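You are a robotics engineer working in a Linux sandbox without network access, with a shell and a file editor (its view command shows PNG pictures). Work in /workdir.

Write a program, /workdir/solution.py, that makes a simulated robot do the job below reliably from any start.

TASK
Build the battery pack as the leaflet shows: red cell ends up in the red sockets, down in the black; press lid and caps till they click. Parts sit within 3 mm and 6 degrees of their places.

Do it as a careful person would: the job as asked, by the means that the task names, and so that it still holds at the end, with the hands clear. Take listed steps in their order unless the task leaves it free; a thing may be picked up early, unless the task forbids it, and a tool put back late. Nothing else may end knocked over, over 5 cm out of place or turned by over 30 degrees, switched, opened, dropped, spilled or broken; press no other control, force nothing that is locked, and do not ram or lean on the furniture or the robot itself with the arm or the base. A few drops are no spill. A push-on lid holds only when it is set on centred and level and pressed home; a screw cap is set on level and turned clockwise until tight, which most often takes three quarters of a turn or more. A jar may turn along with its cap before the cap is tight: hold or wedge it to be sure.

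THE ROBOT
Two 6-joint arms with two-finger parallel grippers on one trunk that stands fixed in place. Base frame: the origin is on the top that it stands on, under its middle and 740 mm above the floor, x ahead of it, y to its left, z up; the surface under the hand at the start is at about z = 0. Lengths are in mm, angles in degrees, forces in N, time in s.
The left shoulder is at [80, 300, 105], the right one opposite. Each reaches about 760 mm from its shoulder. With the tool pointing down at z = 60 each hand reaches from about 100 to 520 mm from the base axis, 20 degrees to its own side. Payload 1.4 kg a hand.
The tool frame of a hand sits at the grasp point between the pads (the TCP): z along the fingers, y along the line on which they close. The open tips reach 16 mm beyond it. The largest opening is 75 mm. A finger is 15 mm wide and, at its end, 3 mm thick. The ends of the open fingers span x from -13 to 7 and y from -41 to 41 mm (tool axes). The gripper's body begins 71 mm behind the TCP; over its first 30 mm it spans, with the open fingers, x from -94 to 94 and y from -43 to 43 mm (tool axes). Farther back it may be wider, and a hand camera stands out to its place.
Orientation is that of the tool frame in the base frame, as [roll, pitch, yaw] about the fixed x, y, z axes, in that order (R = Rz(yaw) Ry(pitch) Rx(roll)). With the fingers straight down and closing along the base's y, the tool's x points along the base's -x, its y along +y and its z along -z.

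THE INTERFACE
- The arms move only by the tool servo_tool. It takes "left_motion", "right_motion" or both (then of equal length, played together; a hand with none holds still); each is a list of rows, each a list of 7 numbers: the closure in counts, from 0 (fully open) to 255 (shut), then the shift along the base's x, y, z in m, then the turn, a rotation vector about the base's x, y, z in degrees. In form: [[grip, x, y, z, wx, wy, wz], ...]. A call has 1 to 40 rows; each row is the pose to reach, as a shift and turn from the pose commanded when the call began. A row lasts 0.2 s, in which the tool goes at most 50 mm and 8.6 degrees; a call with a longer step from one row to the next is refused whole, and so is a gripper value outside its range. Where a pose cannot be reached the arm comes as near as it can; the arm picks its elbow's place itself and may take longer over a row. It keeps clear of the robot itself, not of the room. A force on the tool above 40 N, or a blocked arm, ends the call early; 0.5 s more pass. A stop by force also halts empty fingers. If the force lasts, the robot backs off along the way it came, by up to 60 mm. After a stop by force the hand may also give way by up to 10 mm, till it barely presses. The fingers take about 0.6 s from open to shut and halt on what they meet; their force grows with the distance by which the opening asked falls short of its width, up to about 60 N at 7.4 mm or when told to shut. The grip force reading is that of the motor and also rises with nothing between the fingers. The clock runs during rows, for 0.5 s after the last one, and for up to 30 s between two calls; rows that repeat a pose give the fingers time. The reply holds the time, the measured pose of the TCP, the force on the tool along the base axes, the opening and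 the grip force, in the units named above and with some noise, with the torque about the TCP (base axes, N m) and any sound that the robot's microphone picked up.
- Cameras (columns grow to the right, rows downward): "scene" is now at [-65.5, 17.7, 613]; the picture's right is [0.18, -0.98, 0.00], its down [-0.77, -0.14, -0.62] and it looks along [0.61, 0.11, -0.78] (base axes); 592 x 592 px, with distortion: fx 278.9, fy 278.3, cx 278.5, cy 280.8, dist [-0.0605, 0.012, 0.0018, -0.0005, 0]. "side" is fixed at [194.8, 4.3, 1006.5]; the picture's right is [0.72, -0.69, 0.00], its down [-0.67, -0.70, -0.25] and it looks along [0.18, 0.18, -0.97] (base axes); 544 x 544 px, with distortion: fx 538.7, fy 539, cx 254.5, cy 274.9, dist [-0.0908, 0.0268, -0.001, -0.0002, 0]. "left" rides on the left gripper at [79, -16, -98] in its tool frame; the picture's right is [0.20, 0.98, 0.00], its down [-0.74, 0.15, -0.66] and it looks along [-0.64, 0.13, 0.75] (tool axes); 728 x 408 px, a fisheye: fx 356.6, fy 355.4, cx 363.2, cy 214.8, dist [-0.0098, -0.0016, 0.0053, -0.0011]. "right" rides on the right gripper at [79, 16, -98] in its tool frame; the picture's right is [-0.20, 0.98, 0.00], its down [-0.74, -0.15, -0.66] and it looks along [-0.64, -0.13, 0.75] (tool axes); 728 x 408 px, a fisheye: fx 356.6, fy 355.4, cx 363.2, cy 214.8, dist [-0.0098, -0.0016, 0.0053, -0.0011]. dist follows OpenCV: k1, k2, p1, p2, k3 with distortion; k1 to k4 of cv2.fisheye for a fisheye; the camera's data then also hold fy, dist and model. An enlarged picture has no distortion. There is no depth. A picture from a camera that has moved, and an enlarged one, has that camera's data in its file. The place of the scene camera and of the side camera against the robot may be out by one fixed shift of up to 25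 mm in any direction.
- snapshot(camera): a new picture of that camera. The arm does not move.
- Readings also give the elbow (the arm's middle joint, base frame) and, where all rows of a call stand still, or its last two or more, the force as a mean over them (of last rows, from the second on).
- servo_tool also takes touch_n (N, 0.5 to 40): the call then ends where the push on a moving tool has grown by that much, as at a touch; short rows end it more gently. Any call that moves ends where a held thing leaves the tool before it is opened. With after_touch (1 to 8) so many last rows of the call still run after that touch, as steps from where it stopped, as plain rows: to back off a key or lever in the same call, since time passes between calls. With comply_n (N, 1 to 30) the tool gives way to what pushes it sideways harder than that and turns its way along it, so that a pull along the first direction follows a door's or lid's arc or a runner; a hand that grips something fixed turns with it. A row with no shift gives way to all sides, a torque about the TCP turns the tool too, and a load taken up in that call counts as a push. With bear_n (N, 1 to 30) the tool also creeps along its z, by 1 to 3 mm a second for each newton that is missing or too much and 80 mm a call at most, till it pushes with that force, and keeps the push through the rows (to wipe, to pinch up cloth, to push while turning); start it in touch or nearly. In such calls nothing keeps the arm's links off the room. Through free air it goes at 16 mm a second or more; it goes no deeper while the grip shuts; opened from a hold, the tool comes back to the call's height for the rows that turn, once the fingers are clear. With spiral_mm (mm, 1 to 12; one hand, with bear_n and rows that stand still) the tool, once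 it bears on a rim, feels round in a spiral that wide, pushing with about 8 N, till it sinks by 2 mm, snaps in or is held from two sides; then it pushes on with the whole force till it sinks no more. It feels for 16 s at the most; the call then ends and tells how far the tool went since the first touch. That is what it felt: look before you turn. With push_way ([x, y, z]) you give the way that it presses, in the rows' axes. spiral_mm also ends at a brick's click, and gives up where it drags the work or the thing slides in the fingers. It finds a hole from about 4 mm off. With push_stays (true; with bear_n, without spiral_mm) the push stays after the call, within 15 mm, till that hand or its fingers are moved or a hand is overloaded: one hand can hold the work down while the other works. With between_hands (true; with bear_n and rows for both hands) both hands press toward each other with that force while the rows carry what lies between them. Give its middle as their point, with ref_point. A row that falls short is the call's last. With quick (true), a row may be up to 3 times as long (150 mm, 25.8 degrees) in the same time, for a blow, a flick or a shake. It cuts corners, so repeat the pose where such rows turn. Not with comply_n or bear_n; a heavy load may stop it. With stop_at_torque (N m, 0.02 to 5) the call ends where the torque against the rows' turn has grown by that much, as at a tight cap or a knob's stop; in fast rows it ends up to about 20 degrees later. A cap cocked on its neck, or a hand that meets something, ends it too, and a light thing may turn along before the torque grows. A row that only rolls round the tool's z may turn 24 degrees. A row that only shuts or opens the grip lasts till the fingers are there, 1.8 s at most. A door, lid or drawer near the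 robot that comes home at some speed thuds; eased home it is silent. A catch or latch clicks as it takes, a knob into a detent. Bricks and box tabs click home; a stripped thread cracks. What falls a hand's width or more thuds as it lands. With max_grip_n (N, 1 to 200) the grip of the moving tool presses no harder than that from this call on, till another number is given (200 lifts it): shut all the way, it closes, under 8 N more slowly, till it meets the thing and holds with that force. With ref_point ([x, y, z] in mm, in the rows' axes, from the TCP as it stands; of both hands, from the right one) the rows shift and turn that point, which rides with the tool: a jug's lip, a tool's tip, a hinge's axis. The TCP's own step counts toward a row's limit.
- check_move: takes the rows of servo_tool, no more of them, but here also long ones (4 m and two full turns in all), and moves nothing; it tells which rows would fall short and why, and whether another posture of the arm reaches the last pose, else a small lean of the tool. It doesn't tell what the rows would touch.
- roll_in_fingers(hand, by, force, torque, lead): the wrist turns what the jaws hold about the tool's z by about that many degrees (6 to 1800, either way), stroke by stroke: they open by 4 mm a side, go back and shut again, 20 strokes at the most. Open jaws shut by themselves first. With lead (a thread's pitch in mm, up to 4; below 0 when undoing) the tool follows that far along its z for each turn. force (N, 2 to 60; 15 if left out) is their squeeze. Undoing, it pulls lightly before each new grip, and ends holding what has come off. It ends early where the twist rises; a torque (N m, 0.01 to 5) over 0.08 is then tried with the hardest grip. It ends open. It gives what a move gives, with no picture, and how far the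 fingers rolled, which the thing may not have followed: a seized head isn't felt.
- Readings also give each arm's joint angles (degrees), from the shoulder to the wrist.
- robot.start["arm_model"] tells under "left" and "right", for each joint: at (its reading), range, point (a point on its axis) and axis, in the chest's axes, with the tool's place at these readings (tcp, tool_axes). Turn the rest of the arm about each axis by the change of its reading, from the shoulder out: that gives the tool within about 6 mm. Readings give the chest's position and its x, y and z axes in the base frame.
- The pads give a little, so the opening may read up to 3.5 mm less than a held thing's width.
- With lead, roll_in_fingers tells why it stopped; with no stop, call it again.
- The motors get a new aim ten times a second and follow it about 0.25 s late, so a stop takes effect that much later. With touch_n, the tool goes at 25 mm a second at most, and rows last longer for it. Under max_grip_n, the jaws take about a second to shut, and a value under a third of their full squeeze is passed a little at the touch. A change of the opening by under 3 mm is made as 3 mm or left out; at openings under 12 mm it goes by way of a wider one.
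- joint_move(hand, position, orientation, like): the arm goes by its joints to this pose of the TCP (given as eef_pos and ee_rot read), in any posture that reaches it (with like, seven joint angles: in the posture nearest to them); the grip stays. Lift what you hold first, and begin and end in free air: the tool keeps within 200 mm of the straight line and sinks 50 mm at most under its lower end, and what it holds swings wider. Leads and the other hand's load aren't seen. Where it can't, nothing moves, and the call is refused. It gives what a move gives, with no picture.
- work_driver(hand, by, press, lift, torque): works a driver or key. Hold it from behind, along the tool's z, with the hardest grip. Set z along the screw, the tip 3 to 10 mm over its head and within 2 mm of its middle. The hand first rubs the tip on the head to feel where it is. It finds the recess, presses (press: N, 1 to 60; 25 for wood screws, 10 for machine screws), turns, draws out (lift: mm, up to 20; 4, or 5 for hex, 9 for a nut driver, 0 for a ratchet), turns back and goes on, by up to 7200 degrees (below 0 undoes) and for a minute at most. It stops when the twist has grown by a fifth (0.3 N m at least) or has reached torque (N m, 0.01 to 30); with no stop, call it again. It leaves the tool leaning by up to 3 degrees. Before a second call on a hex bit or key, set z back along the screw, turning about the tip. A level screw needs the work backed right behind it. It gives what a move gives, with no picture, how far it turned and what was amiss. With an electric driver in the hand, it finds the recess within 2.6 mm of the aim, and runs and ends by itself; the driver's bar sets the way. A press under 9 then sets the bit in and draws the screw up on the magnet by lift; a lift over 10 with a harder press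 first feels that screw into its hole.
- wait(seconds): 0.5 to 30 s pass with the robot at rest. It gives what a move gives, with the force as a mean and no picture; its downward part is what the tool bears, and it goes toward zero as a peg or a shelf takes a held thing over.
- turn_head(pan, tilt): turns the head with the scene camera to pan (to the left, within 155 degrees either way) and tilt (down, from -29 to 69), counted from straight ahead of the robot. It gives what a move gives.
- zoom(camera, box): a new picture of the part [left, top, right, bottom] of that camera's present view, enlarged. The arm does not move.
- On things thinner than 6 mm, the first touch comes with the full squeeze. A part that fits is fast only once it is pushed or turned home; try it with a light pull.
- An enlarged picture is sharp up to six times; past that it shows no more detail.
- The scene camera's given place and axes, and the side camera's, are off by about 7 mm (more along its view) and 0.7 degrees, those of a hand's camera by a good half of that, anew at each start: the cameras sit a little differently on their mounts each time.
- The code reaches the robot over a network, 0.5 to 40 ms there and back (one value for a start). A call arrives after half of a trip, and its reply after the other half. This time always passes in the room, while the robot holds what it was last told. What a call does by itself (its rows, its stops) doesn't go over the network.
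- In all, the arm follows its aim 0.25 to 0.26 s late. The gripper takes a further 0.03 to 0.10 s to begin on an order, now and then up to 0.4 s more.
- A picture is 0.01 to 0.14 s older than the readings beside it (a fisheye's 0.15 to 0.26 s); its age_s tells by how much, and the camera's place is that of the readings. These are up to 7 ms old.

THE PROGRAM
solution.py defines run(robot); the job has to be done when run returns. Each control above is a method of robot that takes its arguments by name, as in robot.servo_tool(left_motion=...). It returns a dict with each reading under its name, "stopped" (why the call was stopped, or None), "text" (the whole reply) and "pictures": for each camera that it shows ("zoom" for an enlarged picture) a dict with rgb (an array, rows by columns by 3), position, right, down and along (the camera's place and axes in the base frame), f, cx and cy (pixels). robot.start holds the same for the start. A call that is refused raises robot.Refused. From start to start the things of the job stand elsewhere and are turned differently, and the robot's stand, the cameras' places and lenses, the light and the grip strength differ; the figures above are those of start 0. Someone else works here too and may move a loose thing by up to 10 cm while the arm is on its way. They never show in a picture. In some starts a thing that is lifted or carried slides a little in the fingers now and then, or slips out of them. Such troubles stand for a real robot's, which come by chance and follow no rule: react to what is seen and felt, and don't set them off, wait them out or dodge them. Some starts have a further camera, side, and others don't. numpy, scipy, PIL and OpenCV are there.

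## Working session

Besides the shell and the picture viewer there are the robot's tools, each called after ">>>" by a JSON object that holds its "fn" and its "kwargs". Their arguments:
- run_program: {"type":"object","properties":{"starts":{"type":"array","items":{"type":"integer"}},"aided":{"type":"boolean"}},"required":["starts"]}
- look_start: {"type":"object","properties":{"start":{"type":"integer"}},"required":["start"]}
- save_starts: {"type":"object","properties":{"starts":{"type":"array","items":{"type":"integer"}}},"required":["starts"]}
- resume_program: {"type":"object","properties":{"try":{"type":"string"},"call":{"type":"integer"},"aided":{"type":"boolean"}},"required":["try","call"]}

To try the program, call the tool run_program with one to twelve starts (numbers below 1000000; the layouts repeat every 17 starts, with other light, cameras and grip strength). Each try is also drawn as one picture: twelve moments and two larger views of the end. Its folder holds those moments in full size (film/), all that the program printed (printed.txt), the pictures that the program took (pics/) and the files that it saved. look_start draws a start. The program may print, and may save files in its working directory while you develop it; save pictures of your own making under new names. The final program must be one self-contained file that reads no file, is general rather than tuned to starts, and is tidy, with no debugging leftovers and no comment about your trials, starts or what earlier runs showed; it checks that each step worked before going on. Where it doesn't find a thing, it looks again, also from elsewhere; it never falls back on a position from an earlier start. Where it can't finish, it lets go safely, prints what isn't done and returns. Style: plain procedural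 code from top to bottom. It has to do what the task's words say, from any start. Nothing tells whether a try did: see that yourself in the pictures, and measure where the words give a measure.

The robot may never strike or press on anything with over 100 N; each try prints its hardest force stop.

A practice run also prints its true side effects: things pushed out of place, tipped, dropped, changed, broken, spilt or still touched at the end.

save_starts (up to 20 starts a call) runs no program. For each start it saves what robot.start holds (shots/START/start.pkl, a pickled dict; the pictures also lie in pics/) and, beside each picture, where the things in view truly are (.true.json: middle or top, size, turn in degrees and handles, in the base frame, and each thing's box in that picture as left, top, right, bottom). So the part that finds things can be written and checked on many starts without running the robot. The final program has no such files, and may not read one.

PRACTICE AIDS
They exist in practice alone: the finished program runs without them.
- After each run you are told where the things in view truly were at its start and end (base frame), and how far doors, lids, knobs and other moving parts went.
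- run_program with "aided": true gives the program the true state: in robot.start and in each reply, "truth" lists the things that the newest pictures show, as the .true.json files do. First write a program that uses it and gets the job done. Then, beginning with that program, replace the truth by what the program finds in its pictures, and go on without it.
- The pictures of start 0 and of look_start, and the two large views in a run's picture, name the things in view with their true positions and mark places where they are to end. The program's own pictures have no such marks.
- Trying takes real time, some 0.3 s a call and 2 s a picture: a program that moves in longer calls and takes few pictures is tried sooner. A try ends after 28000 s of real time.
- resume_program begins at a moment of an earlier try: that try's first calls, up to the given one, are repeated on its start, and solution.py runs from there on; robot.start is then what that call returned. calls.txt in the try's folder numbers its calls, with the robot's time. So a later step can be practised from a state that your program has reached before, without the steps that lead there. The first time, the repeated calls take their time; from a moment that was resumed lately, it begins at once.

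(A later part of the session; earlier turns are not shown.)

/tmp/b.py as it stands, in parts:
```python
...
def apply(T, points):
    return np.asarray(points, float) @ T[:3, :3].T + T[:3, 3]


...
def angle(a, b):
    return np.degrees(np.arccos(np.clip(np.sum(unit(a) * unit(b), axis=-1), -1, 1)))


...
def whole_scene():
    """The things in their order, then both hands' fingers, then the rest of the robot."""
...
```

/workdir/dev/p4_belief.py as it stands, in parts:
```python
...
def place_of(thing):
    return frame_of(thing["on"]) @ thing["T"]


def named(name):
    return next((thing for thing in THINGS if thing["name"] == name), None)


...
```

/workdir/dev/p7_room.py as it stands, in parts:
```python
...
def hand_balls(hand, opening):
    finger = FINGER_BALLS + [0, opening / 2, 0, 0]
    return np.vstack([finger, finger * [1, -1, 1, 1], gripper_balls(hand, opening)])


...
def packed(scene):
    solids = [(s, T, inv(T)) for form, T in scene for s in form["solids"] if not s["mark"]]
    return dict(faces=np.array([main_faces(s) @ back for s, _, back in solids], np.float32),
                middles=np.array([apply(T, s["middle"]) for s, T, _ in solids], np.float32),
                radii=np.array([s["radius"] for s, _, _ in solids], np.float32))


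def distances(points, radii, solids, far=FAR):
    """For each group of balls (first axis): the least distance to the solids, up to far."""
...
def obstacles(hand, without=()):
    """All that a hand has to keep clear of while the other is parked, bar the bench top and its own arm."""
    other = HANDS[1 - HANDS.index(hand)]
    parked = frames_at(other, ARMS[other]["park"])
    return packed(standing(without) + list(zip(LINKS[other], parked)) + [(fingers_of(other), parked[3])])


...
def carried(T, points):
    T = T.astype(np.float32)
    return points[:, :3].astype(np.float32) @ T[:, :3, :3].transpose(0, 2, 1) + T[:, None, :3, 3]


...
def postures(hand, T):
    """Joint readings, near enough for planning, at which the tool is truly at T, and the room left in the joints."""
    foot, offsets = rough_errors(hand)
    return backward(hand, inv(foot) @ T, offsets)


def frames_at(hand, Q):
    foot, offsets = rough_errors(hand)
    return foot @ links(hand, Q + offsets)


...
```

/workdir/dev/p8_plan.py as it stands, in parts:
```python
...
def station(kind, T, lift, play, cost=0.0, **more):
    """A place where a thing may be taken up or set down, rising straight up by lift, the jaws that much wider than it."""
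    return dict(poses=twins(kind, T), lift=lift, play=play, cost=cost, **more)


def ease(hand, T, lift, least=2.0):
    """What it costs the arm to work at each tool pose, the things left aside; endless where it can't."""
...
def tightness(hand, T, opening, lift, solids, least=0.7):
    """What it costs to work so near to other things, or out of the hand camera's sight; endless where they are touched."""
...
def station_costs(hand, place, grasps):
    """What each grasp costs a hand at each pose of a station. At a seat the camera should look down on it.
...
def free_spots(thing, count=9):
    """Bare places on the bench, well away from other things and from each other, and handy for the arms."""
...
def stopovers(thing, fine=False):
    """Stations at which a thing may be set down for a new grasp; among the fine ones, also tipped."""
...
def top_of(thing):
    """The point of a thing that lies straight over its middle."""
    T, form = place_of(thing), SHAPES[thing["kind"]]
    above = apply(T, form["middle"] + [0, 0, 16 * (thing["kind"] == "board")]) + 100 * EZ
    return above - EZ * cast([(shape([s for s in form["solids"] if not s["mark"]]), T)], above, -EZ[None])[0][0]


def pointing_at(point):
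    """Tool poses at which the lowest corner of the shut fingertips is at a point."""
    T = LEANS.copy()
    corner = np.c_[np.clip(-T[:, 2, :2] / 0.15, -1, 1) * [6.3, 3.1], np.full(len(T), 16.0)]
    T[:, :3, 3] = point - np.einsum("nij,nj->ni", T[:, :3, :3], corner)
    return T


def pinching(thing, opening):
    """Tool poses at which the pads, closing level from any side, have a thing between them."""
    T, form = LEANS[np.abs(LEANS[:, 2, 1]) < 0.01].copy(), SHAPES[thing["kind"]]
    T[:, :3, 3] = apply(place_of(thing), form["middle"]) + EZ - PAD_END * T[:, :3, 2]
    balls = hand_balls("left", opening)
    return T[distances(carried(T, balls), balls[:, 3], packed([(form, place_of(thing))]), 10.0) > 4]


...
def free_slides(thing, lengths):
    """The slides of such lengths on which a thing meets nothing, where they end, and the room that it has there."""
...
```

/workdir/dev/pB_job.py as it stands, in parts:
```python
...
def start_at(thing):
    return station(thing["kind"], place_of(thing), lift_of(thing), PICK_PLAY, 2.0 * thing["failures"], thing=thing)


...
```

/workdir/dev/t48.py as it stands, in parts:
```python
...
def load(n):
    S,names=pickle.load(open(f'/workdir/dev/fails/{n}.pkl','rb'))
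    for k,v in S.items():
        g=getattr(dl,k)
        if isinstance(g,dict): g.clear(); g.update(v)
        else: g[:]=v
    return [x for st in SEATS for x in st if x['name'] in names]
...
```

```bash
cd /workdir/dev; cat t47.py t48.py t22.py; cat /tmp/t47a.txt | tail -40
```

```text
# offline: one layout's things with another's robot stand
from sim import *
import time, t43

def mixed(s):
    rng=np.random.default_rng(s)
    while True:
        a,b=rng.integers(17,size=2)
        layout(b); Lb,Hb=place_of(named('leaflet')),place_of(named('holder')); cells=np.argwhere(BARE); hull=np.zeros(BARE.shape,np.uint8); cv2.fillConvexPoly(hull,cv2.convexHull(cells[:,::-1].astype(np.int32)),1)
        park={h:ARMS[h]['park'].copy() for h in HANDS}
        layout(a); La,Ha=place_of(named('leaflet')),place_of(named('holder'))
        M=shift(*Hb[:2,3]+rng.normal(size=2)*8,0)@turn(EZ,yaw_of(Lb)-yaw_of(La))@shift(*-Ha[:2,3],0)
        for t in THINGS:
            if t['on'] is None: t['T']=M@t['T']
        for h in HANDS: ERROR[h][6:12]=rng.normal(size=6)*[1,1,1,2,2,2]; ERROR[h][:3]=rng.normal(size=3)*[4,4,1]
        far=lambda t:min(np.linalg.norm((place_of(t)[:3,3]-FOOT[h])[:2]) for h in HANDS)
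        st=packed([(STANDS,UP)]); pts=lambda t:apply(place_of(t),SKINS[t['kind']]['points'])
        racked=riders_of(named('rack'))
        if any(far(t)>735 for t in racked) or any(distances(pts(named(k))[None],0.,st)[0]<12 for k in FIXTURES): continue
        for t in [t for t in THINGS if t['kind'] not in FIXTURES and not any(t is r for r in racked)]:
            T0=t['T']; others=packed(standing((t['name'],)))
            for i in range(400):
                if far(t)<730 and distances(pts(t)[None],0.,others if i else st)[0]>12 and hull[bench_cells(place_of(t)[None,:3,3])][0] and place_of(t)[0,3]>20: break
                t['T']=shift(*rng.normal(size=2)*(20+i),0)@T0
        G=np.c_[np.argwhere(np.ones_like(BARE))*10.+[-245,-995],np.full(BARE.size,3.)]
        BARE[:]=(hull>0)&(distances(G[:,None],0.,packed(standing()))>8).reshape(BARE.shape)
        for h in HANDS:
            ARMS[h]['park']=park[h]; ARMS[h]['read']=ARMS[h]['aim']=forward(h,park[h])
        return f'{a}x{b}'
t43.disturbed=mixed
if __name__=='__main__':
    for a in sys.argv[1:]: t43.whole(int(a))
from sim import *
def load(n):
    S,names=pickle.load(open(f'/workdir/dev/fails/{n}.pkl','rb'))
    for k,v in S.items():
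        g=getattr(dl,k)
        if isinstance(g,dict): g.clear(); g.update(v)
        else: g[:]=v
    return [x for st in SEATS for x in st if x['name'] in names]
if __name__=='__main__':
    ims=[]
    for a in sys.argv[1:]:
        todo=load(a); s=0.45; im=top((-60,-720,900,720),s).copy(); cv2.putText(im,a+' '+todo[0]['kind'],(4,20),0,0.7,(0,0,255),2)
        for t in THINGS:
            if t['kind']==todo[0]['kind'] and not t['seat']:
                p=place_of(t)[:2,3]; cv2.circle(im,(int((720-p[1])*s),int((900-p[0])*s)),22,(255,0,0),1)
        ims.append(im)
    save('/tmp/a.png',grid(ims,3))
# offline: plan the whole job on surveyed layouts, with drawn arm errors
from sim import *
import time
for a in sys.argv[1:]:
    s=int(a); layout(s%17); t0=time.time(); out=[]; n=0
    rng=np.random.default_rng(s)
    if s>=17:
        for h in HANDS: ERROR[h][6:12]=rng.normal(size=6)*[1,1,1,2,2,2]
    for k in KIT:
        if lacking(k): out.append('LACK'+k)
    for step in SEATS:
        todo=list(step)
        while todo:
            t1=time.time(); m=next_move(todo); n+=1
            if m is None or n>6:
                k=todo[0]['kind']; bad=[t for t in THINGS if t['kind']==k and not t['seat']]
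                out.append(f'{k}:FAIL{[t["T"][:2,3].round() for t in bad]}'); x=todo.pop(0); n=0
                if bad: THINGS[:]=[t for t in THINGS if t is not bad[0]]
                continue
            t=m['thing']; t['T']=m['to'] if 'to' in m else shift(*m['slide'])@t['T']; m.setdefault('goal',{}); m['way']=f"slide{m['slide'][:2].round()}t{angle(-EZ,m['tool'][:3,2]):.0f}" if 'slide' in m else ''; slow=f"<{time.time()-t1:.0f}s>" if time.time()-t1>20 else ''
            if 'seat' in m['goal']:
                t['seat']=m['goal']['seat']; todo=[x for x in todo if x['name']!=t['seat']]
                if t['kind'] in CLICKING: p=plan_press(t); slow+='/NOPRESS' if not p else f'/{p[0][0]}{angle(-EZ,p[1][:3,2]):.0f}' if angle(-EZ,p[1][:3,2])>35 else ''
                if n>1 or slow or m['cost']>11: out.append(f"{t['kind'][:3]}{m['hand'][0].upper()}{m['cost']:.0f}{slow}")
                n=0
            else: out.append(f"({m.get('way','')}{m['hand'][0].upper()}{m['cost']:.0f}{m['goal'].get('base','')}{slow})")
    print(s%17,s,round(time.time()-t0),' '.join(out),flush=True)
2072 15 11x4 14 
2073 16 5x16 11 
2074 0 4x2 17 
2075 1 9x10 22 (slide black_cap [ -41. -155.])
2076 2 12x2 18 
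2077 3 15x16 12 
2078 4 11x8 11 
2079 5 0x8 14 
2080 6 16x1 9 
2081 7 10x5 16 
2082 8 0x7 12 
2083 9 6x16 33 (slide black_cap [139.  80.])
2084 10 10x14 14 
2085 11 10x10 11 
2086 12 6x1 7 
2087 13 11x7 11 
2088 14 3x4 12 
2089 15 15x1 15 (slide board [-80. 139.])
2090 16 8x8 14 
2091 0 0x2 14 
2092 1 7x2 15 
2093 2 4x16 16 
2094 3 13x0 19 
2095 4 3x15 25 
2096 5 16x2 23 
2097 6 2x1 11 
2098 7 4x7 18 
2099 8 8x9 164 (slide bridge [-139.  -80.]) (slide bridge [-155.   41.]) (slide bridge [-90.   0.])
2100 9 16x5 13 
2101 10 7x1 10 
2102 11 0x2 45 (slide bridge [  80. -139.])
2103 12 8x16 15 
2104 13 11x11 17 
2105 14 9x15 10 
2106 15 4x7 16 
2107 16 10x6 148 (slide bridge [ -80. -139.]) (slide bridge [  -0. -160.]) (slide bridge [-121.  -32.])
2108 0 16x7 16 
2109 1 6x3 20 
2110 2 12x7 15 
2111 3 15x11 33 (slide bridge [-155.  -41.])
```

```bash
cd /workdir/dev; export OMP_NUM_THREADS=1; grep -n "FAIL\|NOPRESS" /tmp/t47a.txt | cut -c1-250; cat t43.py; timeout 500 python t48.py 2005_0 2030_0 2031_0 2039_0 2040_0 2051_0 2057_0 2064_0 2030_3
```

```text
6:2005 16 5x12 64 FAIL bridge at (51, 0) [379, 457] [(709, '', '')] (slide board [-155.  -41.]) FAIL red cap at (-107, -18) [516, 563] [(709, '', '')]
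31:2030 7 1x6 152 FAIL bridge at (17, 0) [424, 462] [(730, '', ''), (650, '', '')] FAIL bridge at (51, 0) [421, 496] [(650, '', '')] (slide board [-155.  -41.]) (slide board [-121.  -32.]) FAIL board at (108, 0) [423, 552] [(414, '', 'pick')] FAIL re
32:2031 8 10x6 124 (slide bridge [ -80. -139.]) FAIL bridge at (17, 0) [411, 440] [(708, '', '')] (slide board [-155.  -41.])
40:2039 16 14x10 54 (slide board [  0. 125.]) (slide board [-32. 121.]) FAIL red cap at (-107, -18) [351, 568] [(509, '', '')]
41:2040 0 10x11 58 (slide bridge [-160.    0.]) FAIL board at (108, 0) [600, 211] [(487, '', 'pick')]
52:2051 11 8x9 146 (slide bridge [-139.  -80.]) (slide bridge [-155.   41.]) FAIL bridge at (-51, 0) [587, 287] [(729, '', '')]
58:2057 0 11x16 14 FAIL black cap at (-107, 18) [370, 702] [(79, '', '')]
65:2064 7 7x11 23 FAIL board at (108, 0) [688, 431] [(282, '', 'pick')] (slide red_cap [-155.   41.])
# offline: plan the whole job on disturbed layouts
from sim import *
import time
def disturbed(s):
    layout(s%17); rng=np.random.default_rng(s)
    for h in HANDS: ERROR[h][6:12]=rng.normal(size=6)*[1,1,1,2,2,2]; ERROR[h][:3]=rng.normal(size=3)*[4,4,1]
    H=named('holder'); c=H['T'][:3,3]*[1,1,0]
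    if s%2:
        M=shift(*c+np.r_[rng.normal(size=2)*22,0])@turn(EZ,rng.normal()*8)@shift(*-c)
        for t in THINGS:
            if t['on'] is None: t['T']=M@t['T']
        return 'all'
    others=packed(standing(('holder',)))
    for _ in range(200):
        d=apply(turn(EZ,rng.uniform(0,360)),rng.uniform(40,100)*EX); T=shift(*c+d)@turn(EZ,rng.normal()*12)@shift(*-c)@H['T']
        if distances(apply(T,SKINS['holder']['points'])[None],0.,others)[0]>8: H['T']=T; return 'holder%s'%d[:2].round()
    return 'none'
def whole(s,verbose=False):
    what=disturbed(s); t0=time.time(); out=[]; n=0
    for step in SEATS:
        todo=list(step)
        while todo:
            m=next_move(todo); n+=1
            if m is None or n>7:
                pickle.dump(({k:getattr(dl,k) for k in KEPT},[x['name'] for x in todo]),open(f'/workdir/dev/fails/{s}_{sum("FAIL" in o for o in out)}.pkl','wb'))
                k=todo[0]['kind']; bad=[t for t in THINGS if t['kind']==k and not t['seat']]
                info=[(round(min(np.linalg.norm((place_of(t)[:3,3]-FOOT[h])[:2]) for h in HANDS)),'rack'*(lift_of(t)>20),'pick'*bool(plan_aside(t))) for t in bad]
                x=todo.pop(0); P=(place_of(named('holder'))@x['T'])[:3,3]
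                out.append(f'FAIL{"loop"*(n>7)} {x["name"]} {[round(np.linalg.norm((P-FOOT[h])[:2])) for h in HANDS]} {info}'); n=0
                if bad:
                    t=bad[0]; t.update(on='holder',T=x['T'],seat=x['name'])
                continue
            t=m['thing']
            if 'slide' in m:
                for r in [x for x in riders_of(t) if x['on'] is None]+[t]: r['T']=shift(*m['slide'])@r['T']
                SHOVED_FROM.append(place_of(t)[:2,3]-m['slide'][:2]); NOW.setdefault('nudged',[]).append(t['kind'])
                out.append(f"(slide {t['kind']} {m['slide'][:2].round()})"); continue
            t['T']=m['to']
            if 'seat' in m['goal']:
                t['seat']=m['goal']['seat']; hand_over(t,'holder'); todo=[x for x in todo if x['name']!=t['seat']]; n=0
                if t['kind'] in CLICKING and not plan_press(t): out.append('NOPRESS '+t['kind'])
    print(s,s%17,what,round(time.time()-t0),' '.join(out),flush=True)
if __name__=='__main__':
    for a in sys.argv[1:]: whole(int(a))
```

View /tmp/a.png

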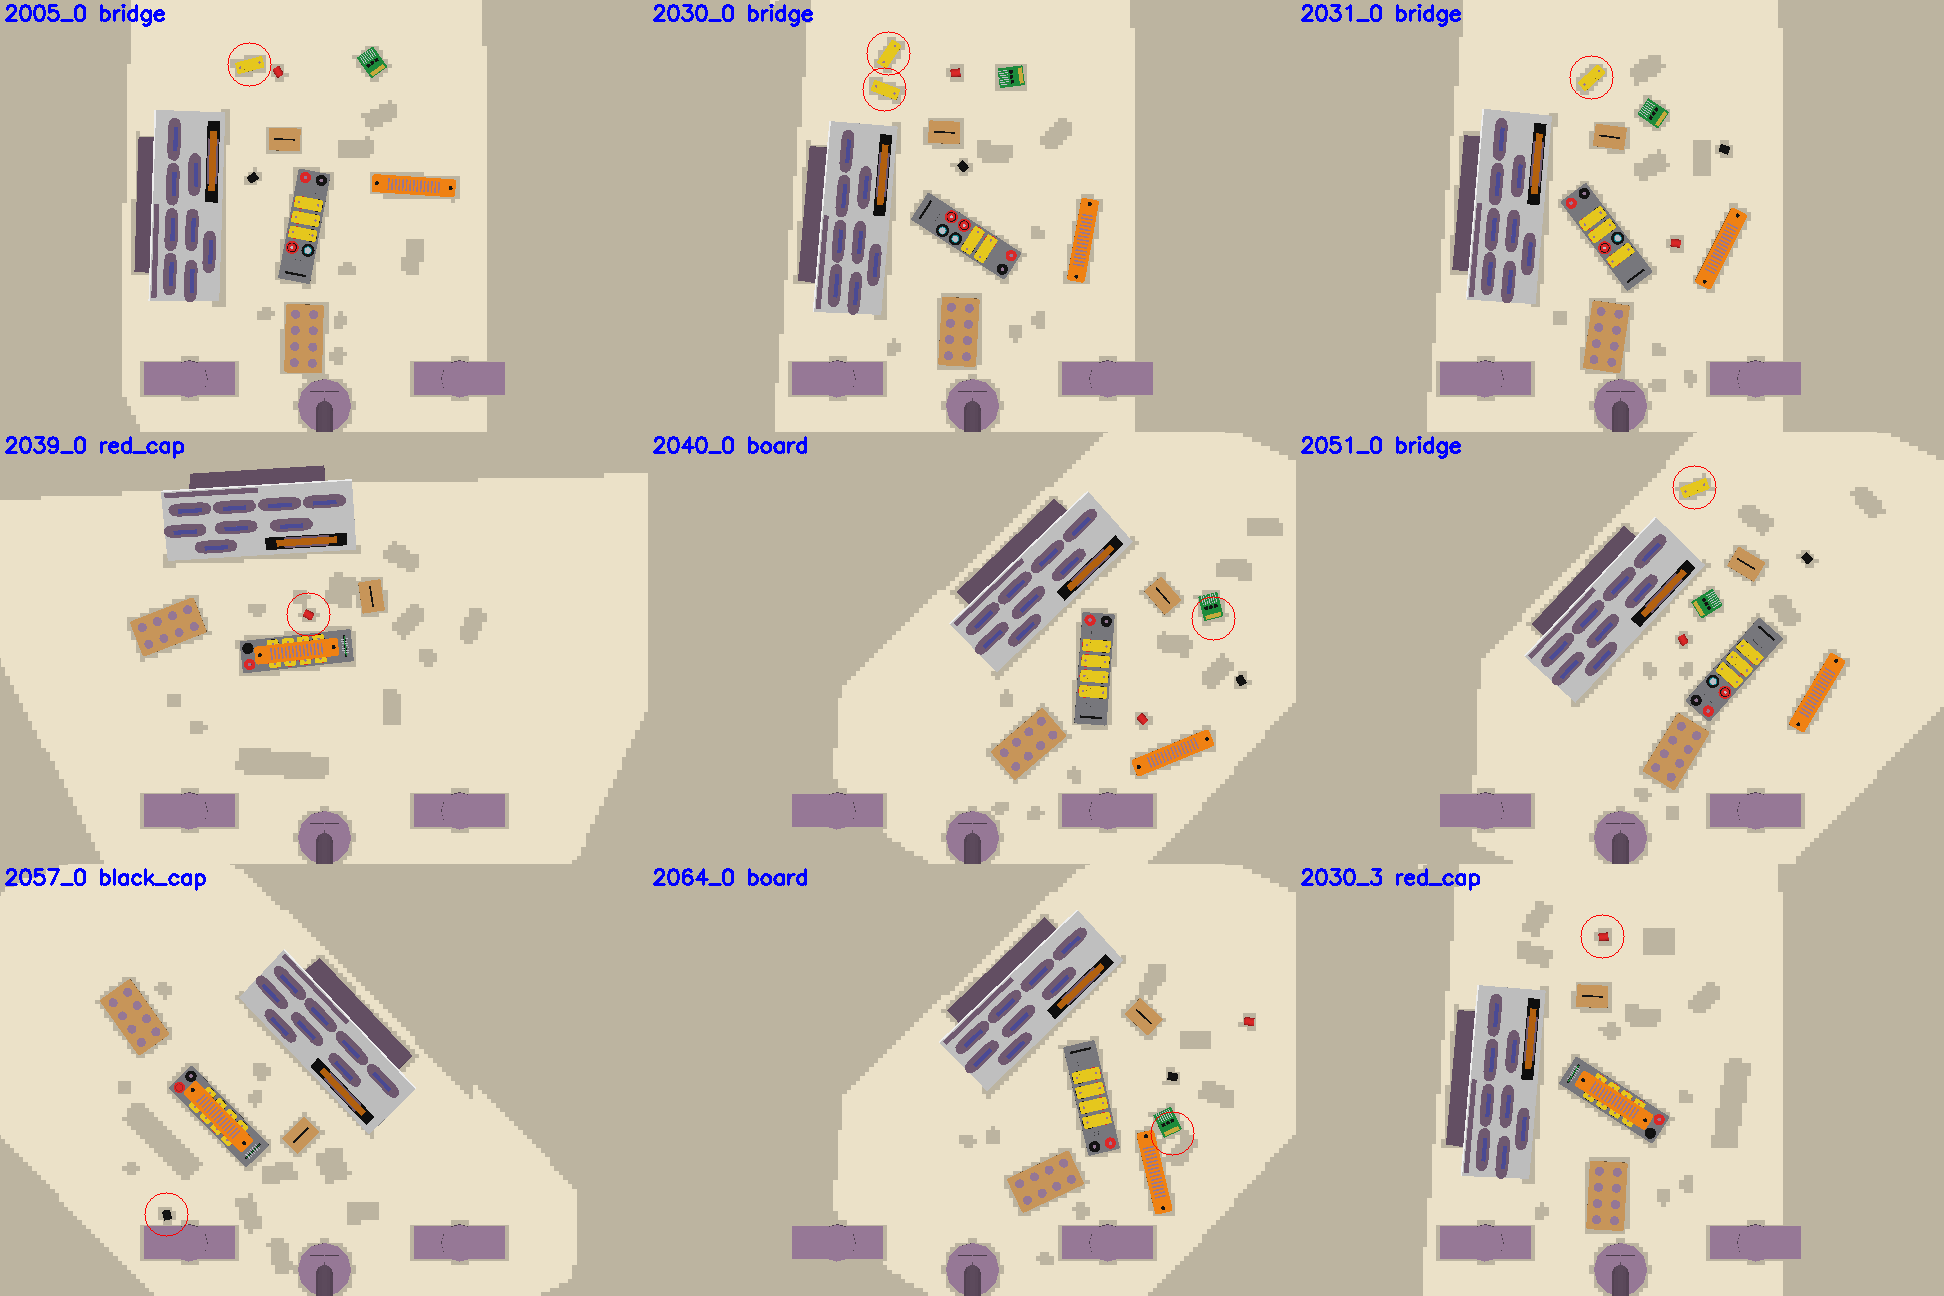

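```bash
cd /workdir/dev; export OMP_NUM_THREADS=1; cat p7_room.py | sed -n 1,192p
```

```text
# ---------------------------------------------------------------- keeping clear: balls on the arm against solids

FAR = 60.0
WALL = shape([box("any", (-WALL_BEHIND - 200, -WALL_BEHIND), (-1200, 1200), (0, 1000)),
              box("any", (-WALL_BEHIND, 30), (-1200, 1200), (690, 1000))])


def balls_along(a, b, radius, count):
    return np.c_[np.linspace(a, b, count), np.full(count, float(radius))]


def finger_balls():
    """For the finger on the +y side, with its pad at y = 0. The farther from the tip, the more margin they have."""
    heights, heels, outers = np.array(FINGER)[::-1].T
    balls, z = [], 14.6
    while z > -66:
        heel, inner, outer = np.interp(z, heights, heels), 0.09 + 0.048 * (16 - z), np.interp(z, heights, outers)
        r = (outer - inner) / 2
        y, pitch = inner + r, max(1.7 * r, 3.6)
        count = int((6.5 - heel - 2 * r) / pitch) + 2
        balls.append(balls_along((heel + r, y, z), (6.5 - r, y, z), 1.1 * r + 0.02 * (16 - z), count))
        z -= pitch
    return np.vstack(balls)


FINGER_BALLS = finger_balls()
ARM_BALLS = (balls_along((0, 0, 120), (0, 0, 264), 55, 4),
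             np.vstack([balls_along((-10, 0, 10), (-55, 0, 45), 70, 2), balls_along((-60, 0, 100), (-60, 0, 245), 56, 4)]),
             np.vstack([balls_along((-62, 0, z), (5, 0, z), 48, 3) for z in (45, 80)]))


def gripper_balls(hand, opening):
    y = 17 * SIGN[hand]
    return np.vstack([balls_along((x, -max(opening / 2 + 14, 33), -82), (x, max(opening / 2 + 14, 33), -82), 19, 5)
                      for x in (-83, -57, -31, -5)]
                     + [balls_along((x, -opening / 2 - 14, -61), (x, opening / 2 + 14, -61), 12, 5) for x in (-86, -68)]
                     + [balls_along((-44, 0, -112), (-44, 0, -140), 40, 2), balls_along((-84, -10, -112), (-84, 10, -112), 21, 2),
                        balls_along((5, 0, -124), (70, y, -116), 13, 5), [[87, y, -108, 20]]])


def hand_balls(hand, opening):
    finger = FINGER_BALLS + [0, opening / 2, 0, 0]
    return np.vstack([finger, finger * [1, -1, 1, 1], gripper_balls(hand, opening)])


def main_faces(s):
    """Fourteen faces that enclose a solid, each as unlike the earlier ones as can be."""
    if "main" not in s:
        flatness = np.sum(np.abs(s["points"] @ s["faces"][:, :3].T + s["faces"][:, 3]) < 1e-3, 0)
        size = np.array([np.ptp(s["points"][np.abs(s["points"] @ f[:3] + f[3]) < 1e-3], axis=0).sum() for f in s["faces"]])
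        chosen = [int(np.argmax(size * flatness))]
        while len(chosen) < 14:
            unlike = np.clip(1 - (s["faces"][:, :3] @ s["faces"][chosen, :3].T).max(1), 0, 0.25)
            chosen.append(int(np.argmax(unlike * size)))
        s["main"] = s["faces"][chosen]
    return s["main"]


def packed(scene):
    solids = [(s, T, inv(T)) for form, T in scene for s in form["solids"] if not s["mark"]]
    return dict(faces=np.array([main_faces(s) @ back for s, _, back in solids], np.float32),
                middles=np.array([apply(T, s["middle"]) for s, T, _ in solids], np.float32),
                radii=np.array([s["radius"] for s, _, _ in solids], np.float32))


def distances(points, radii, solids, far=FAR):
    """For each group of balls (first axis): the least distance to the solids, up to far."""
    flat_points = points.reshape(-1, 3).astype(np.float32)
    out = np.full(len(flat_points), far, np.float32)
    radii = np.broadcast_to(radii, points.shape[:-1]).ravel()
    if len(flat_points):
        low, high = flat_points.min(0), flat_points.max(0)
        reach = solids["radii"] + radii.max() + far
        near = np.linalg.norm(np.clip(solids["middles"], low, high) - solids["middles"], axis=1) < reach
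        squares = np.einsum("ij,ij->i", flat_points, flat_points)
        for faces, middle, radius in zip(solids["faces"][near], solids["middles"][near], solids["radii"][near]):
            k = np.flatnonzero(squares - flat_points @ (2 * middle) + middle @ middle < (radii + (radius + far)) ** 2)
            out[k] = np.minimum(out[k], (faces[:, :3] @ flat_points[k].T + faces[:, 3:]).max(0) - radii[k])
    return out.reshape(len(points), -1).min(1, initial=far)


def standing(without=()):
    """All that stands on the bench or behind it, bar the arms."""
    parts = [part for part, t in zip(whole_scene(), THINGS) if t["on"] not in HANDS and t["name"] not in without]
    return parts + [(STANDS, UP)] + ([(WALL, place_of(named("leaflet")))] if named("leaflet") else [])


def obstacles(hand, without=()):
    """All that a hand has to keep clear of while the other is parked, bar the bench top and its own arm."""
    other = HANDS[1 - HANDS.index(hand)]
    parked = frames_at(other, ARMS[other]["park"])
    return packed(standing(without) + list(zip(LINKS[other], parked)) + [(fingers_of(other), parked[3])])


OWN_LINKS = [packed([(form, np.eye(4))]) for form in LINKS["left"][:2]]


def carried(T, points):
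    T = T.astype(np.float32)
    return points[:, :3].astype(np.float32) @ T[:, :3, :3].transpose(0, 2, 1) + T[:, None, :3, 3]


def rough_errors(hand):
    e = ERROR[hand]
    return (shift(*FOOT[hand]) @ twist(e[:6]) @ shift(*-FOOT[hand]),
            e[6:12] + e[12:18] * joint_axes(hand, backward(hand, ARMS[hand]["read"])[0])[1])


def postures(hand, T):
    """Joint readings, near enough for planning, at which the tool is truly at T, and the room left in the joints."""
    foot, offsets = rough_errors(hand)
    return backward(hand, inv(foot) @ T, offsets)


def frames_at(hand, Q):
    foot, offsets = rough_errors(hand)
    return foot @ links(hand, Q + offsets)


def clearance(hand, Q, balls, solids, far=FAR):
    """For many postures: the least distance to anything, and the height of the hand's lowest point."""
    F = frames_at(hand, Q)
    points = np.concatenate([carried(F[:, i], b) for i, b in enumerate(ARM_BALLS + (balls,))], 1)
    radii = np.concatenate([b[:, 3] for b in ARM_BALLS + (balls,)]).astype(np.float32)
    height = (points[..., 2] - radii).min(1)
    clear = np.minimum(distances(points, radii, solids, far), height)
    bulky = balls[balls[:, 3] > 8]
    for i, link in enumerate(OWN_LINKS):
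        own = distances(carried(inv(F[:, i]) @ F[:, 3], bulky), bulky[:, 3], link, 12.0) - 4
        clear = np.minimum(clear, np.where(own < 8, own, far))
    return clear, height


def held_by(hand):
    return next((thing for thing in THINGS if thing["on"] == hand), None)


def loaded_balls(hand, opening):
    balls, thing = hand_balls(hand, opening), held_by(hand)
    if thing:
        points = np.vstack([SKINS[thing["kind"]]["points"][:70], SHAPES[thing["kind"]]["points"][::5]])
        balls = np.vstack([balls, np.c_[apply(thing["T"], points), np.ones(len(points))]])
    return balls


def resampled(way, count):
    lengths = np.r_[0, np.cumsum(np.abs(np.diff(way, axis=0) * [1, 1, 0.8, 0.5, 0.5, 0.3]).max(1) + 1e-6)]
    at = np.linspace(0, 1, count)
    at = 0.5 * at + 0.25 * (1 - np.cos(np.pi * at))
    return np.array([np.interp(at * lengths[-1], lengths, joint) for joint in way.T]).T, lengths[-1]


def route(hand, goal, opening):
    """Postures by way of which the arm gets to a posture: high over the work and well clear of all. None if there are none."""
    rng, here = np.random.default_rng(0), backward(hand, ARMS[hand]["read"])[0]
    balls, solids = loaded_balls(hand, opening), obstacles(hand)
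    end_clear, end_height = clearance(hand, np.array([here, goal]), balls, solids)
    ends = frames_at(hand, np.array([here, goal]))[:, 3]
    low, high = LIMITS[hand][0] + 4, LIMITS[hand][1] - 4
    low[2] = 30

    def price(way):
        Q, length = resampled(way, int(np.clip(resampled(way, 2)[1] / 2.5, 8, 45)))
        clear, height = clearance(hand, Q, balls, solids, 40.0)
        T = frames_at(hand, Q)[:, 3]
        away = np.array([np.linalg.norm(T[:, :2, 3] - E[:2, 3], axis=1) + angle(T[:, :3, 1], E[:3, 1]) for E in ends]).T
        must = np.minimum(12, (end_clear + 0.25 * away).min(1) - 1.5)
        near = np.maximum(np.minimum(40, (end_clear + 0.8 * away).min(1)) - clear, 0)
        low_down = np.maximum(np.minimum(110, (end_height + 1.2 * away).min(1)) - height, 0)
        faults = near.max() + near.mean() + 0.5 * low_down.max() + 20 * np.maximum(must - clear, 0).sum()
        faults += 300 * np.any(clear < must) + 1e3 * np.any(clear < np.minimum(must, 7))
        return faults + 0.15 * length + 0.03 * np.maximum(height - 160, 0).max(), faults

    best = np.array([here, goal])
    cost, faults = price(best)
    for attempt in range(400):
        if faults < (6 if attempt < 25 else 20 if attempt < 70 else 300):
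            break
        if attempt % 2 and len(best) > 2:
            vias = best[1:-1] + rng.normal(size=(len(best) - 2, 6)) * rng.uniform(2, 10)
        else:
            lift = rng.normal([0, -18, 0, 0, 0, 0], np.array([3, 9, 12, 10, 6, 3]) * (1 + attempt / 60))
            share = np.array([[rng.uniform(0, 0.25)], [rng.uniform(0.75, 1)]])
            vias = here + share * (goal - here) + lift * rng.uniform(0.5, 1.2, (2, 1))
        way = np.vstack([here, np.clip(vias, low, high), goal])
        new_cost, new_faults = price(way)
        if new_cost < cost:
            best, cost, faults = way, new_cost, new_faults
    trace("route", hand, "attempts", attempt, "faults", round(float(faults)), "ends", end_clear)
    return best if faults < 1e3 else None
```

```bash
cd /workdir/dev; export OMP_NUM_THREADS=1; cat > t49.py <<'E'
from t48 import *
def feas(s,kind,without,fine=True):
    g=GRASPS[kind][fine]; out={}
    for h in HANDS:
        e=station_costs(h,s,g); ok=np.zeros(e.shape,bool); sol=obstacles(h,without)
        for w in np.unique(g['width']):
            tw,c=np.nonzero(np.isfinite(e)&(g['width']==w))
            if len(c): ok[tw,c]=np.isfinite(tightness(h,s['poses'][tw]@g['T'][c],w+s['play'],s['lift'],sol))
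        out[h]=(np.isfinite(e).any(0),ok.any(0))
    return out
def lean(kind,m,fine=True):
    g=GRASPS[kind][fine]; z=g['T'][m][:,:3,2]; w=g['width'][m]
    return {int(x):(int((w==x).sum()),np.round([angle(z[w==x],-EZ).min(),angle(z[w==x],-EZ).max()]).tolist()) for x in np.unique(w)}
if __name__=='__main__':
  for a in sys.argv[1:]:
    todo=load(a); k=todo[0]['kind']; t=[t for t in THINGS if t['kind']==k and not t['seat']][0]; H=place_of(named('holder'))
    sts={'start':start_at(t),'seat':station(k,H@todo[0]['T'],todo[0]['sink']+8,DROP_PLAY,seat='x')}
    if k=='board': sts['stand']=stopovers(t)[-1]
    for n,s in sts.items():
        f=feas(s,k,(t['name'],))
        for h in HANDS: print(a,n,h,round(np.linalg.norm((s['poses'][0][:3,3]-FOOT[h])[:2])),'reach',lean(k,f[h][0]),'free',lean(k,f[h][1]))
E
timeout 550 python t49.py 2040_0 2064_0 2030_2 2039_0 2057_0
```

```text
2040_0 start left 939 reach {} free {}
2040_0 start right 487 reach {44: (51, [106.0, 140.0])} free {44: (51, [106.0, 140.0])}
2040_0 seat left 600 reach {14: (55, [40.0, 68.0])} free {14: (6, [48.0, 58.0])}
2040_0 seat right 211 reach {14: (222, [0.0, 64.0]), 44: (533, [0.0, 68.0])} free {14: (25, [24.0, 54.0]), 44: (225, [0.0, 60.0])}
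2040_0 stand left 866 reach {} free {}
2040_0 stand right 493 reach {14: (203, [8.0, 68.0]), 44: (288, [14.0, 68.0])} free {14: (203, [8.0, 68.0]), 44: (104, [14.0, 34.0])}
2064_0 start left 784 reach {} free {}
2064_0 start right 282 reach {44: (235, [60.0, 138.0])} free {44: (227, [60.0, 138.0])}
2064_0 seat left 688 reach {14: (19, [58.0, 68.0])} free {14: (4, [58.0, 64.0])}
2064_0 seat right 431 reach {14: (170, [0.0, 46.0]), 44: (351, [2.0, 68.0])} free {14: (2, [24.0, 26.0]), 44: (164, [2.0, 34.0])}
2064_0 stand left 845 reach {} free {}
2064_0 stand right 508 reach {14: (199, [6.0, 68.0]), 44: (263, [18.0, 68.0])} free {14: (198, [6.0, 68.0]), 44: (79, [18.0, 34.0])}
2030_2 start left 630 reach {44: (20, [42.0, 54.0])} free {}
2030_2 start right 414 reach {44: (267, [62.0, 138.0])} free {44: (232, [62.0, 134.0])}
2030_2 seat left 423 reach {14: (137, [0.0, 68.0]), 44: (608, [0.0, 56.0])} free {14: (11, [48.0, 68.0]), 44: (238, [0.0, 34.0])}
2030_2 seat right 552 reach {44: (222, [26.0, 68.0])} free {44: (35, [26.0, 34.0])}
2030_2 stand left 596 reach {44: (153, [38.0, 68.0])} free {}
2030_2 stand right 656 reach {44: (54, [56.0, 68.0])} free {}
2039_0 start left 509 reach {} free {}
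2039_0 start right 549 reach {18: (34, [40.0, 68.0])} free {}
2039_0 seat left 351 reach {18: (228, [0.0, 60.0])} free {18: (170, [0.0, 60.0])}
2039_0 seat right 568 reach {18: (95, [28.0, 60.0])} free {18: (39, [38.0, 60.0])}
2057_0 start left 79 reach {18: (127, [52.0, 122.0])} free {}
2057_0 start right 653 reach {} free {}
2057_0 seat left 370 reach {18: (228, [0.0, 60.0])} free {18: (81, [0.0, 28.0])}
2057_0 seat right 702 reach {18: (10, [56.0, 60.0])} free {}
```

```bash
cd /workdir/dev; export OMP_NUM_THREADS=1; cat > t50.py <<'E'
from t49 import *
def signed(g,m):
    z=g['T'][m][:,:3,2]; w=g['width'][m]; a=np.degrees(np.arctan2(z[w==44,0],-z[w==44,2])).round().astype(int); u=np.unique(a)
    if not len(u): return ''
    br=np.flatnonzero(np.diff(u)>2); return ' '.join(f'{x}..{y}' for x,y in zip(u[np.r_[0,br+1]],u[np.r_[br,-1]]))
for a in sys.argv[1:]:
    todo=load(a); k='board'; t=named('board') or [t for t in THINGS if t['kind']==k][0]; H=place_of(named('holder')); g=GRASPS[k][True]
    so=stopovers(t,True)
    sts={'start':start_at(t),'seat':station(k,H@todo[0]['T'],todo[0]['sink']+8,DROP_PLAY,seat='x'),'stand':so[-1]}
    for n,s in sts.items():
        f=feas(s,k,(t['name'],))
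        for h in HANDS: print(a,n,h,'reach',signed(g,f[h][0]),'| free',signed(g,f[h][1]))
    print(free_spots(t,9))
    for i in range(0,len(so)-1,18):
        m={h:np.zeros(len(g['T']),bool) for h in HANDS}; r={h:np.zeros(len(g['T']),bool) for h in HANDS}
        for s in so[i:i+18]:
            f=feas(s,k,(t['name'],))
            for h in HANDS: m[h]|=f[h][1]; r[h]|=f[h][0]
        for h in HANDS: print('  spot',so[i]['poses'][0][:2,3].round(),h,'reach',signed(g,r[h]),'| free',signed(g,m[h]))
E
timeout 550 python t50.py 2040_0 2064_0
```

```text
2040_0 start left reach  | free 
2040_0 start right reach 106..140 | free 106..140
2040_0 seat left reach  | free 
2040_0 seat right reach -32..68 | free -16..32 52..60
2040_0 stand left reach  | free 
2040_0 stand right reach 14..68 | free 14..34
[array([270.,  45.]), array([330., 105.]), array([165.,  75.]), array([255., 120.]), array([ 375., -450.]), array([285., -30.]), array([405.,  75.]), array([300., 180.]), array([120.,  15.])]
  spot [242.  45.] left reach -128..-42 52..138 | free -128..-42 52..138
  spot [242.  45.] right reach -128..-42 52..138 | free -128..-42 52..138
  spot [302. 105.] left reach -128..-42 52..138 | free -128..-42 52..138
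  spot [302. 105.] right reach -128..-42 52..138 | free -128..-42 52..138
  spot [137.  75.] left reach -128..-42 52..138 | free -128..-42 52..138
  spot [137.  75.] right reach -128..-42 52..138 | free -128..-42 52..138
  spot [227. 120.] left reach -128..-42 52..138 | free -128..-42 52..138
  spot [227. 120.] right reach -128..-42 52..138 | free -128..-42 52..138
2064_0 start left reach  | free 
2064_0 start right reach -128..-96 60..138 | free -124..-96 60..138
2064_0 seat left reach  | free 
2064_0 seat right reach 2..68 | free 2..34
2064_0 stand left reach  | free 
2064_0 stand right reach 18..68 | free 18..34
[array([270.,  45.]), array([330., 105.]), array([165.,  30.]), array([ 330., -120.]), array([ 270., -555.]), array([255., 120.]), array([285., -60.]), array([345., 180.]), array([ 345., -570.])]
  spot [242.  45.] left reach -128..-42 52..138 | free -128..-42 52..138
  spot [242.  45.] right reach -128..-42 52..138 | free -128..-42 52..138
  spot [302. 105.] left reach -128..-42 52..138 | free -128..-42 52..138
  spot [302. 105.] right reach -128..-42 52..138 | free -128..-42 52..138
  spot [137.  30.] left reach -128..-42 52..138 | free -128..-42 52..138
  spot [137.  30.] right reach -128..-42 52..138 | free -128..-42 52..138
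  spot [ 302. -120.] left reach -128..-90 -84..-42 52..94 102..138 | free -124..-90 -84..-42 64..94 102..138
  spot [ 302. -120.] right reach -128..-42 52..138 | free -128..-42 52..138
```

```bash
cd /workdir/dev; export OMP_NUM_THREADS=1; cat > t51.py <<'E'
from t49 import *
def why(h,T,opening,without):
    F=frames_at(h,postures(h,T[None])[0]); balls=hand_balls(h,opening); out=[]
    parts={t['name']:[p] for p,t in zip(whole_scene(),THINGS) if t['name'] not in without}; parts['stands']=[(STANDS,UP)]; parts['wall']=[(WALL,place_of(named('leaflet')))]
    o=HANDS[1-HANDS.index(h)]; pk=frames_at(o,ARMS[o]['park']); parts['other']=list(zip(LINKS[o],pk))
    for i,b in enumerate(ARM_BALLS+(balls,)):
        P=carried(F[:,i],b)
        if (P[0,:,2]-b[:,3]).min()<1.5: out.append(f'link{i}-bench {(P[0,:,2]-b[:,3]).min():.1f}')
        for n,p in parts.items():
            d=distances(P,b[:,3],packed(p))[0]
            if d<1: out.append(f'link{i}-{n} {d:.1f}')
    bulky=balls[balls[:,3]>8]
    for i,link in enumerate(OWN_LINKS):
        d=distances(carried(inv(F[:,i])@F[:,3],bulky),bulky[:,3],link,12.)[0]-4
        if d<1: out.append(f'own{i} {d:.1f}')
    return out
if __name__=='__main__':
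  for a in sys.argv[1:]:
    todo=load(a); k='board'; t=[t for t in THINGS if t['kind']==k][0]; H=place_of(named('holder')); g=GRASPS[k][True]
    for n,s in {'seat':station(k,H@todo[0]['T'],todo[0]['sink']+8,DROP_PLAY,seat='x'),'stand':stopovers(t,True)[-1]}.items():
        e=station_costs('right',s,g); z=g['T'][:,:3,2]; L=np.degrees(np.arctan2(z[:,0],-z[:,2])).round()
        for lean in (44,54,64):
            for tw,c in list(zip(*np.nonzero(np.isfinite(e)&(L==lean)&(g['width']==44))))[::4]:
                T=s['poses'][tw]@g['T'][c]; print(a,n,lean,tw,apply(g['T'][c],[0,0,PAD_END]).round(1),postures('right',T[None])[0][0].round(),why('right',T,50,(t['name'],)))
E
timeout 550 python t51.py 2040_0 2064_0 | cut -c1-200
```

```text
2040_0 seat 44 1 [-3.5  0.  38. ] [ 21. -48. 157.  26.  16.  17.] []
2040_0 seat 44 1 [ 1.5  0.  38. ] [ 20. -47. 157.  25.  15.  17.] []
2040_0 seat 44 1 [-3.5  0.  52. ] [ 21. -49. 154.  30.  16.  17.] []
2040_0 seat 54 1 [-3.5  0.  38. ] [ 27. -61. 165.  22.  24.  19.] []
2040_0 seat 54 1 [ 1.5  0.  38. ] [ 26. -59. 164.  20.  23.  18.] []
2040_0 seat 54 1 [-3.5  0.  52. ] [ 27. -60. 161.  25.  24.  19.] []
2040_0 seat 64 1 [-3.5  0.  48. ] [ 36. -73. 170.  22.  34.  19.] []
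2040_0 seat 64 1 [-3.5  0.  52. ] [ 35. -73. 169.  23.  34.  19.] []
2040_0 stand 44 1 [-3.5  0.  38. ] [-7. 27. 96. 17. 27. 32.] ['link3-holder -10.1', 'link3-bridge -3.7', 'link3-cell 3 -0.1']
2040_0 stand 44 1 [ 1.5  0.  38. ] [-8. 28. 95. 17. 27. 31.] ['link3-holder -6.6', 'link3-bridge -0.2']
2040_0 stand 44 1 [-3.5  0.  52. ] [-7. 26. 94. 20. 27. 32.] ['link3-holder -10.1', 'link3-bridge -3.7', 'link3-cell 3 -0.1']
2040_0 stand 54 1 [-3.5  0.  38. ] [ -5.  24. 107.   1.  34.  29.] ['link3-holder -11.6', 'link3-bridge 0.2', 'link3-cell 3 -2.0']
2040_0 stand 54 1 [ 1.5  0.  38. ] [ -5.  24. 106.   1.  33.  28.] ['link3-holder -8.0', 'link3-bridge 0.2']
2040_0 stand 54 1 [-3.5  0.  52. ] [ -5.  22. 105.   4.  34.  29.] ['link3-holder -11.6', 'link3-bridge -5.2', 'link3-cell 3 -2.0']
2040_0 stand 64 1 [-3.5  0.  48. ] [ -2.  22. 116. -16.  40.  24.] ['link3-holder -17.6', 'link3-cell 3 0.2']
2040_0 stand 64 1 [-3.5  0.  52. ] [ -2.  21. 116. -15.  40.  24.] ['link3-holder -13.6', 'link3-cell 3 0.3']
2064_0 seat 44 0 [-3.5  0.  38. ] [  9.   9. 120.   7.  -5.  -7.] ['link3-cell 3 -18.0', 'link3-bridge -1.1', 'link3-bridge 2 -9.9', 'link3-bridge 4 -22.1', 'link3-cell 8 -6.2']
2064_0 seat 44 0 [ 1.5  0.  38. ] [  9.  10. 118.   7.  -5.  -7.] ['link3-cell 3 -13.0', 'link3-bridge 2 -14.9', 'link3-bridge 4 -17.1', 'link3-cell 8 -11.2']
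2064_0 seat 44 0 [-3.5  0.  52. ] [  9.   7. 118.  11.  -5.  -7.] ['link3-cell 3 -8.6', 'link3-bridge 2 -9.9', 'link3-bridge 4 -14.8', 'link3-cell 8 -6.2']
2064_0 seat 54 0 [-3.5  0.  38. ] [  8.   5. 131. -10.  -6.  -7.] ['link3-holder -1.0', 'link3-cell 3 -20.0', 'link3-bridge -4.2', 'link3-bridge 2 -11.2', 'link3-bridge 3 -0.9', 'link3-bridge 4 -12.4'
2064_0 seat 54 0 [ 1.5  0.  38. ] [  8.   6. 130. -10.  -6.  -7.] ['link3-holder -1.0', 'link3-cell 3 -15.1', 'link3-bridge -2.1', 'link3-bridge 2 -11.4', 'link3-bridge 3 -0.9', 'link3-bridge 4 -8.6',
2064_0 seat 54 0 [-3.5  0.  52. ] [  8.   3. 129.  -7.  -6.  -7.] ['link3-cell 3 -20.0', 'link3-bridge 2 -7.9', 'link3-bridge 4 -15.0', 'link3-cell 8 -4.2']
2064_0 seat 64 0 [-3.5  0.  48. ] [  8.   3. 140. -27.  -7.  -6.] ['link3-holder -16.5', 'link3-cell 0.8', 'link3-cell 3 -17.6', 'link3-bridge -5.2', 'link3-bridge 2 -9.7', 'link3-bridge 3 -4.2', 'lin
2064_0 seat 64 0 [-3.5  0.  52. ] [  8.   2. 140. -26.  -7.  -6.] ['link3-holder -12.5', 'link3-cell 0.8', 'link3-cell 3 -17.6', 'link3-bridge -2.5', 'link3-bridge 2 -8.9', 'link3-bridge 3 -0.2', 'lin
2064_0 stand 44 1 [-3.5  0.  38. ] [-0. 29. 90. 24. 27. 30.] ['link3-holder -11.2', 'link3-cell 4 0.3', 'link3-bridge -2.9']
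2064_0 stand 44 1 [ 1.5  0.  38. ] [-1. 30. 89. 24. 26. 29.] ['link3-holder -7.0', 'link3-bridge -0.2']
2064_0 stand 44 1 [-3.5  0.  52. ] [-0. 28. 88. 27. 27. 30.] ['link3-holder -11.1', 'link3-cell 4 0.6', 'link3-bridge -3.0']
2064_0 stand 54 1 [-3.5  0.  38. ] [  2.  26. 102.   7.  33.  27.] ['link3-holder -13.1', 'link3-cell 4 -1.5', 'link3-bridge -0.6']
2064_0 stand 54 1 [ 1.5  0.  38. ] [  2.  26. 101.   7.  33.  26.] ['link3-holder -8.9', 'link3-bridge -0.6']
2064_0 stand 54 1 [-3.5  0.  52. ] [  2.  24. 100.  10.  33.  27.] ['link3-holder -13.0', 'link3-cell 4 -1.5', 'link3-bridge -4.1']
2064_0 stand 64 1 [-3.5  0.  48. ] [  4.  23. 111. -10.  40.  22.] ['link3-holder -16.8', 'link3-cell 4 0.6']
2064_0 stand 64 1 [-3.5  0.  52. ] [  4.  23. 111.  -9.  40.  22.] ['link3-holder -12.8', 'link3-cell 4 0.6']
```

```bash
cd /workdir/dev; export OMP_NUM_THREADS=1; cat > t52.py <<'E'
from t51 import *
from collections import Counter
for a in sys.argv[1:]:
    todo=load(a); k=todo[0]['kind']
    for t in [t for t in THINGS if t['kind']==k and not t['seat']]:
        op=46. if k in ROUND else 0.; tools=pinching(t,op) if op else pointing_at(top_of(t))
        for h in HANDS:
            e=ease(h,tools,8); K=np.flatnonzero(np.isfinite(e))
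            c=Counter(' '.join(w.split()[0] for w in why(h,tools[i],op,(t['name'],))) for i in K[::max(1,len(K)//12)])
            print(a,t['name'],h,round(np.linalg.norm((place_of(t)[:3,3]-FOOT[h])[:2])),'reach',len(K),'free',int(np.isfinite(tightness(h,tools[K],op,8,obstacles(h,(t['name'],)))).sum()) if len(K) else 0,dict(c))
        print('   slides',len(free_slides(t,(35,60,90,125,160))[0]))
E
timeout 550 python t52.py 2005_0 2005_1 2030_0 2030_3 2031_0 2051_0 2039_0 2057_0 | cut -c1-260; grep -n "LEAFLET\|leaflet" p2_shapes.py | head
```

```text
2005_0 bridge 3 left 709 reach 100 free 0 {'link0-leaflet': 2, 'link0-leaflet link3-leaflet': 4, 'link0-leaflet link3-bench': 2, 'link0-leaflet link3-bench link3-leaflet': 2, 'link0-leaflet link1-leaflet link2-leaflet link3-leaflet': 3}
2005_0 bridge 3 right 838 reach 0 free 0 {}
   slides 83
2005_1 red_cap left 709 reach 0 free 0 {}
2005_1 red_cap right 791 reach 0 free 0 {}
   slides 112
2030_0 bridge 3 left 730 reach 46 free 0 {'link0-leaflet link1-leaflet link3-bridge': 2, 'link0-leaflet link1-leaflet link2-leaflet link3-leaflet': 5, 'link0-leaflet link1-leaflet link2-leaflet link3-leaflet link3-bridge': 6, 'link0-leaflet link1-leaflet link2
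2030_0 bridge 3 right 869 reach 0 free 0 {}
   slides 84
2030_0 bridge 4 left 650 reach 284 free 0 {'link0-leaflet link3-leaflet': 5, 'link0-leaflet link1-leaflet link2-leaflet link3-leaflet': 6, 'link0-leaflet link3-bench link3-leaflet link3-stand': 1, 'link0-leaflet link1-leaflet link2-leaflet link3-bench link3-le
2030_0 bridge 4 right 809 reach 0 free 0 {}
   slides 63
2030_3 red_cap left 728 reach 0 free 0 {}
2030_3 red_cap right 759 reach 0 free 0 {}
   slides 111
2031_0 bridge 4 left 708 reach 98 free 0 {'link0-leaflet': 4, 'link0-leaflet link1-leaflet link2-leaflet link3-leaflet': 1, 'link0-leaflet link1-leaflet link3-leaflet': 1, 'link0-leaflet link3-leaflet': 4, 'link0-leaflet link1-leaflet': 1, 'link0-leaflet link1
2031_0 bridge 4 right 761 reach 0 free 0 {}
   slides 99
2051_0 bridge 2 left 854 reach 0 free 0 {}
2051_0 bridge 2 right 729 reach 58 free 0 {'': 1, 'link2-leaflet link3-leaflet': 4, 'link3-leaflet': 6, 'link2-leaflet link3-leaflet link3-stand': 1, 'link2-leaflet link3-bench link3-leaflet': 2, 'link3-bench link3-leaflet link3-stand': 1}
   slides 88
2039_0 red_cap left 509 reach 61 free 5 {'link3-holder link3-lid link3-cell link3-bridge link3-bridge link3-cell link3-cell link3-cell': 1, 'link3-bridge link3-bridge link3-bridge': 2, 'link3-holder link3-lid link3-cell link3-bridge link3-board link3-bridge li
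2039_0 red_cap right 549 reach 28 free 0 {'link3-lid link3-bridge link3-bridge link3-bridge': 1, 'link3-lid link3-cell link3-bridge link3-bridge': 1, 'link3-lid link3-cell link3-bridge link3-board link3-bridge link3-cell': 1, 'link3-lid link3-bridge link3-brid
   slides 59
2057_0 black_cap left 79 reach 137 free 0 {'own0': 2, 'link3-stands own0': 7, 'link2-lid link2-bridge link2-cell link2-bridge link3-bench own0': 1, 'link3-bench link3-stands own0': 1, 'link2-holder link2-lid link2-cell link2-board link2-bridge link3-bench link
2057_0 black_cap right 653 reach 3 free 0 {'link1-other link2-other link3-stands link3-other': 1, 'link2-other link3-stands link3-other': 2}
   slides 65
127:def leaflet_shape():
140:    leaflet=leaflet_shape(), holder=holder_shape(), cell=cell_shape(), bridge=bridge_shape(), board=board_shape(),
```

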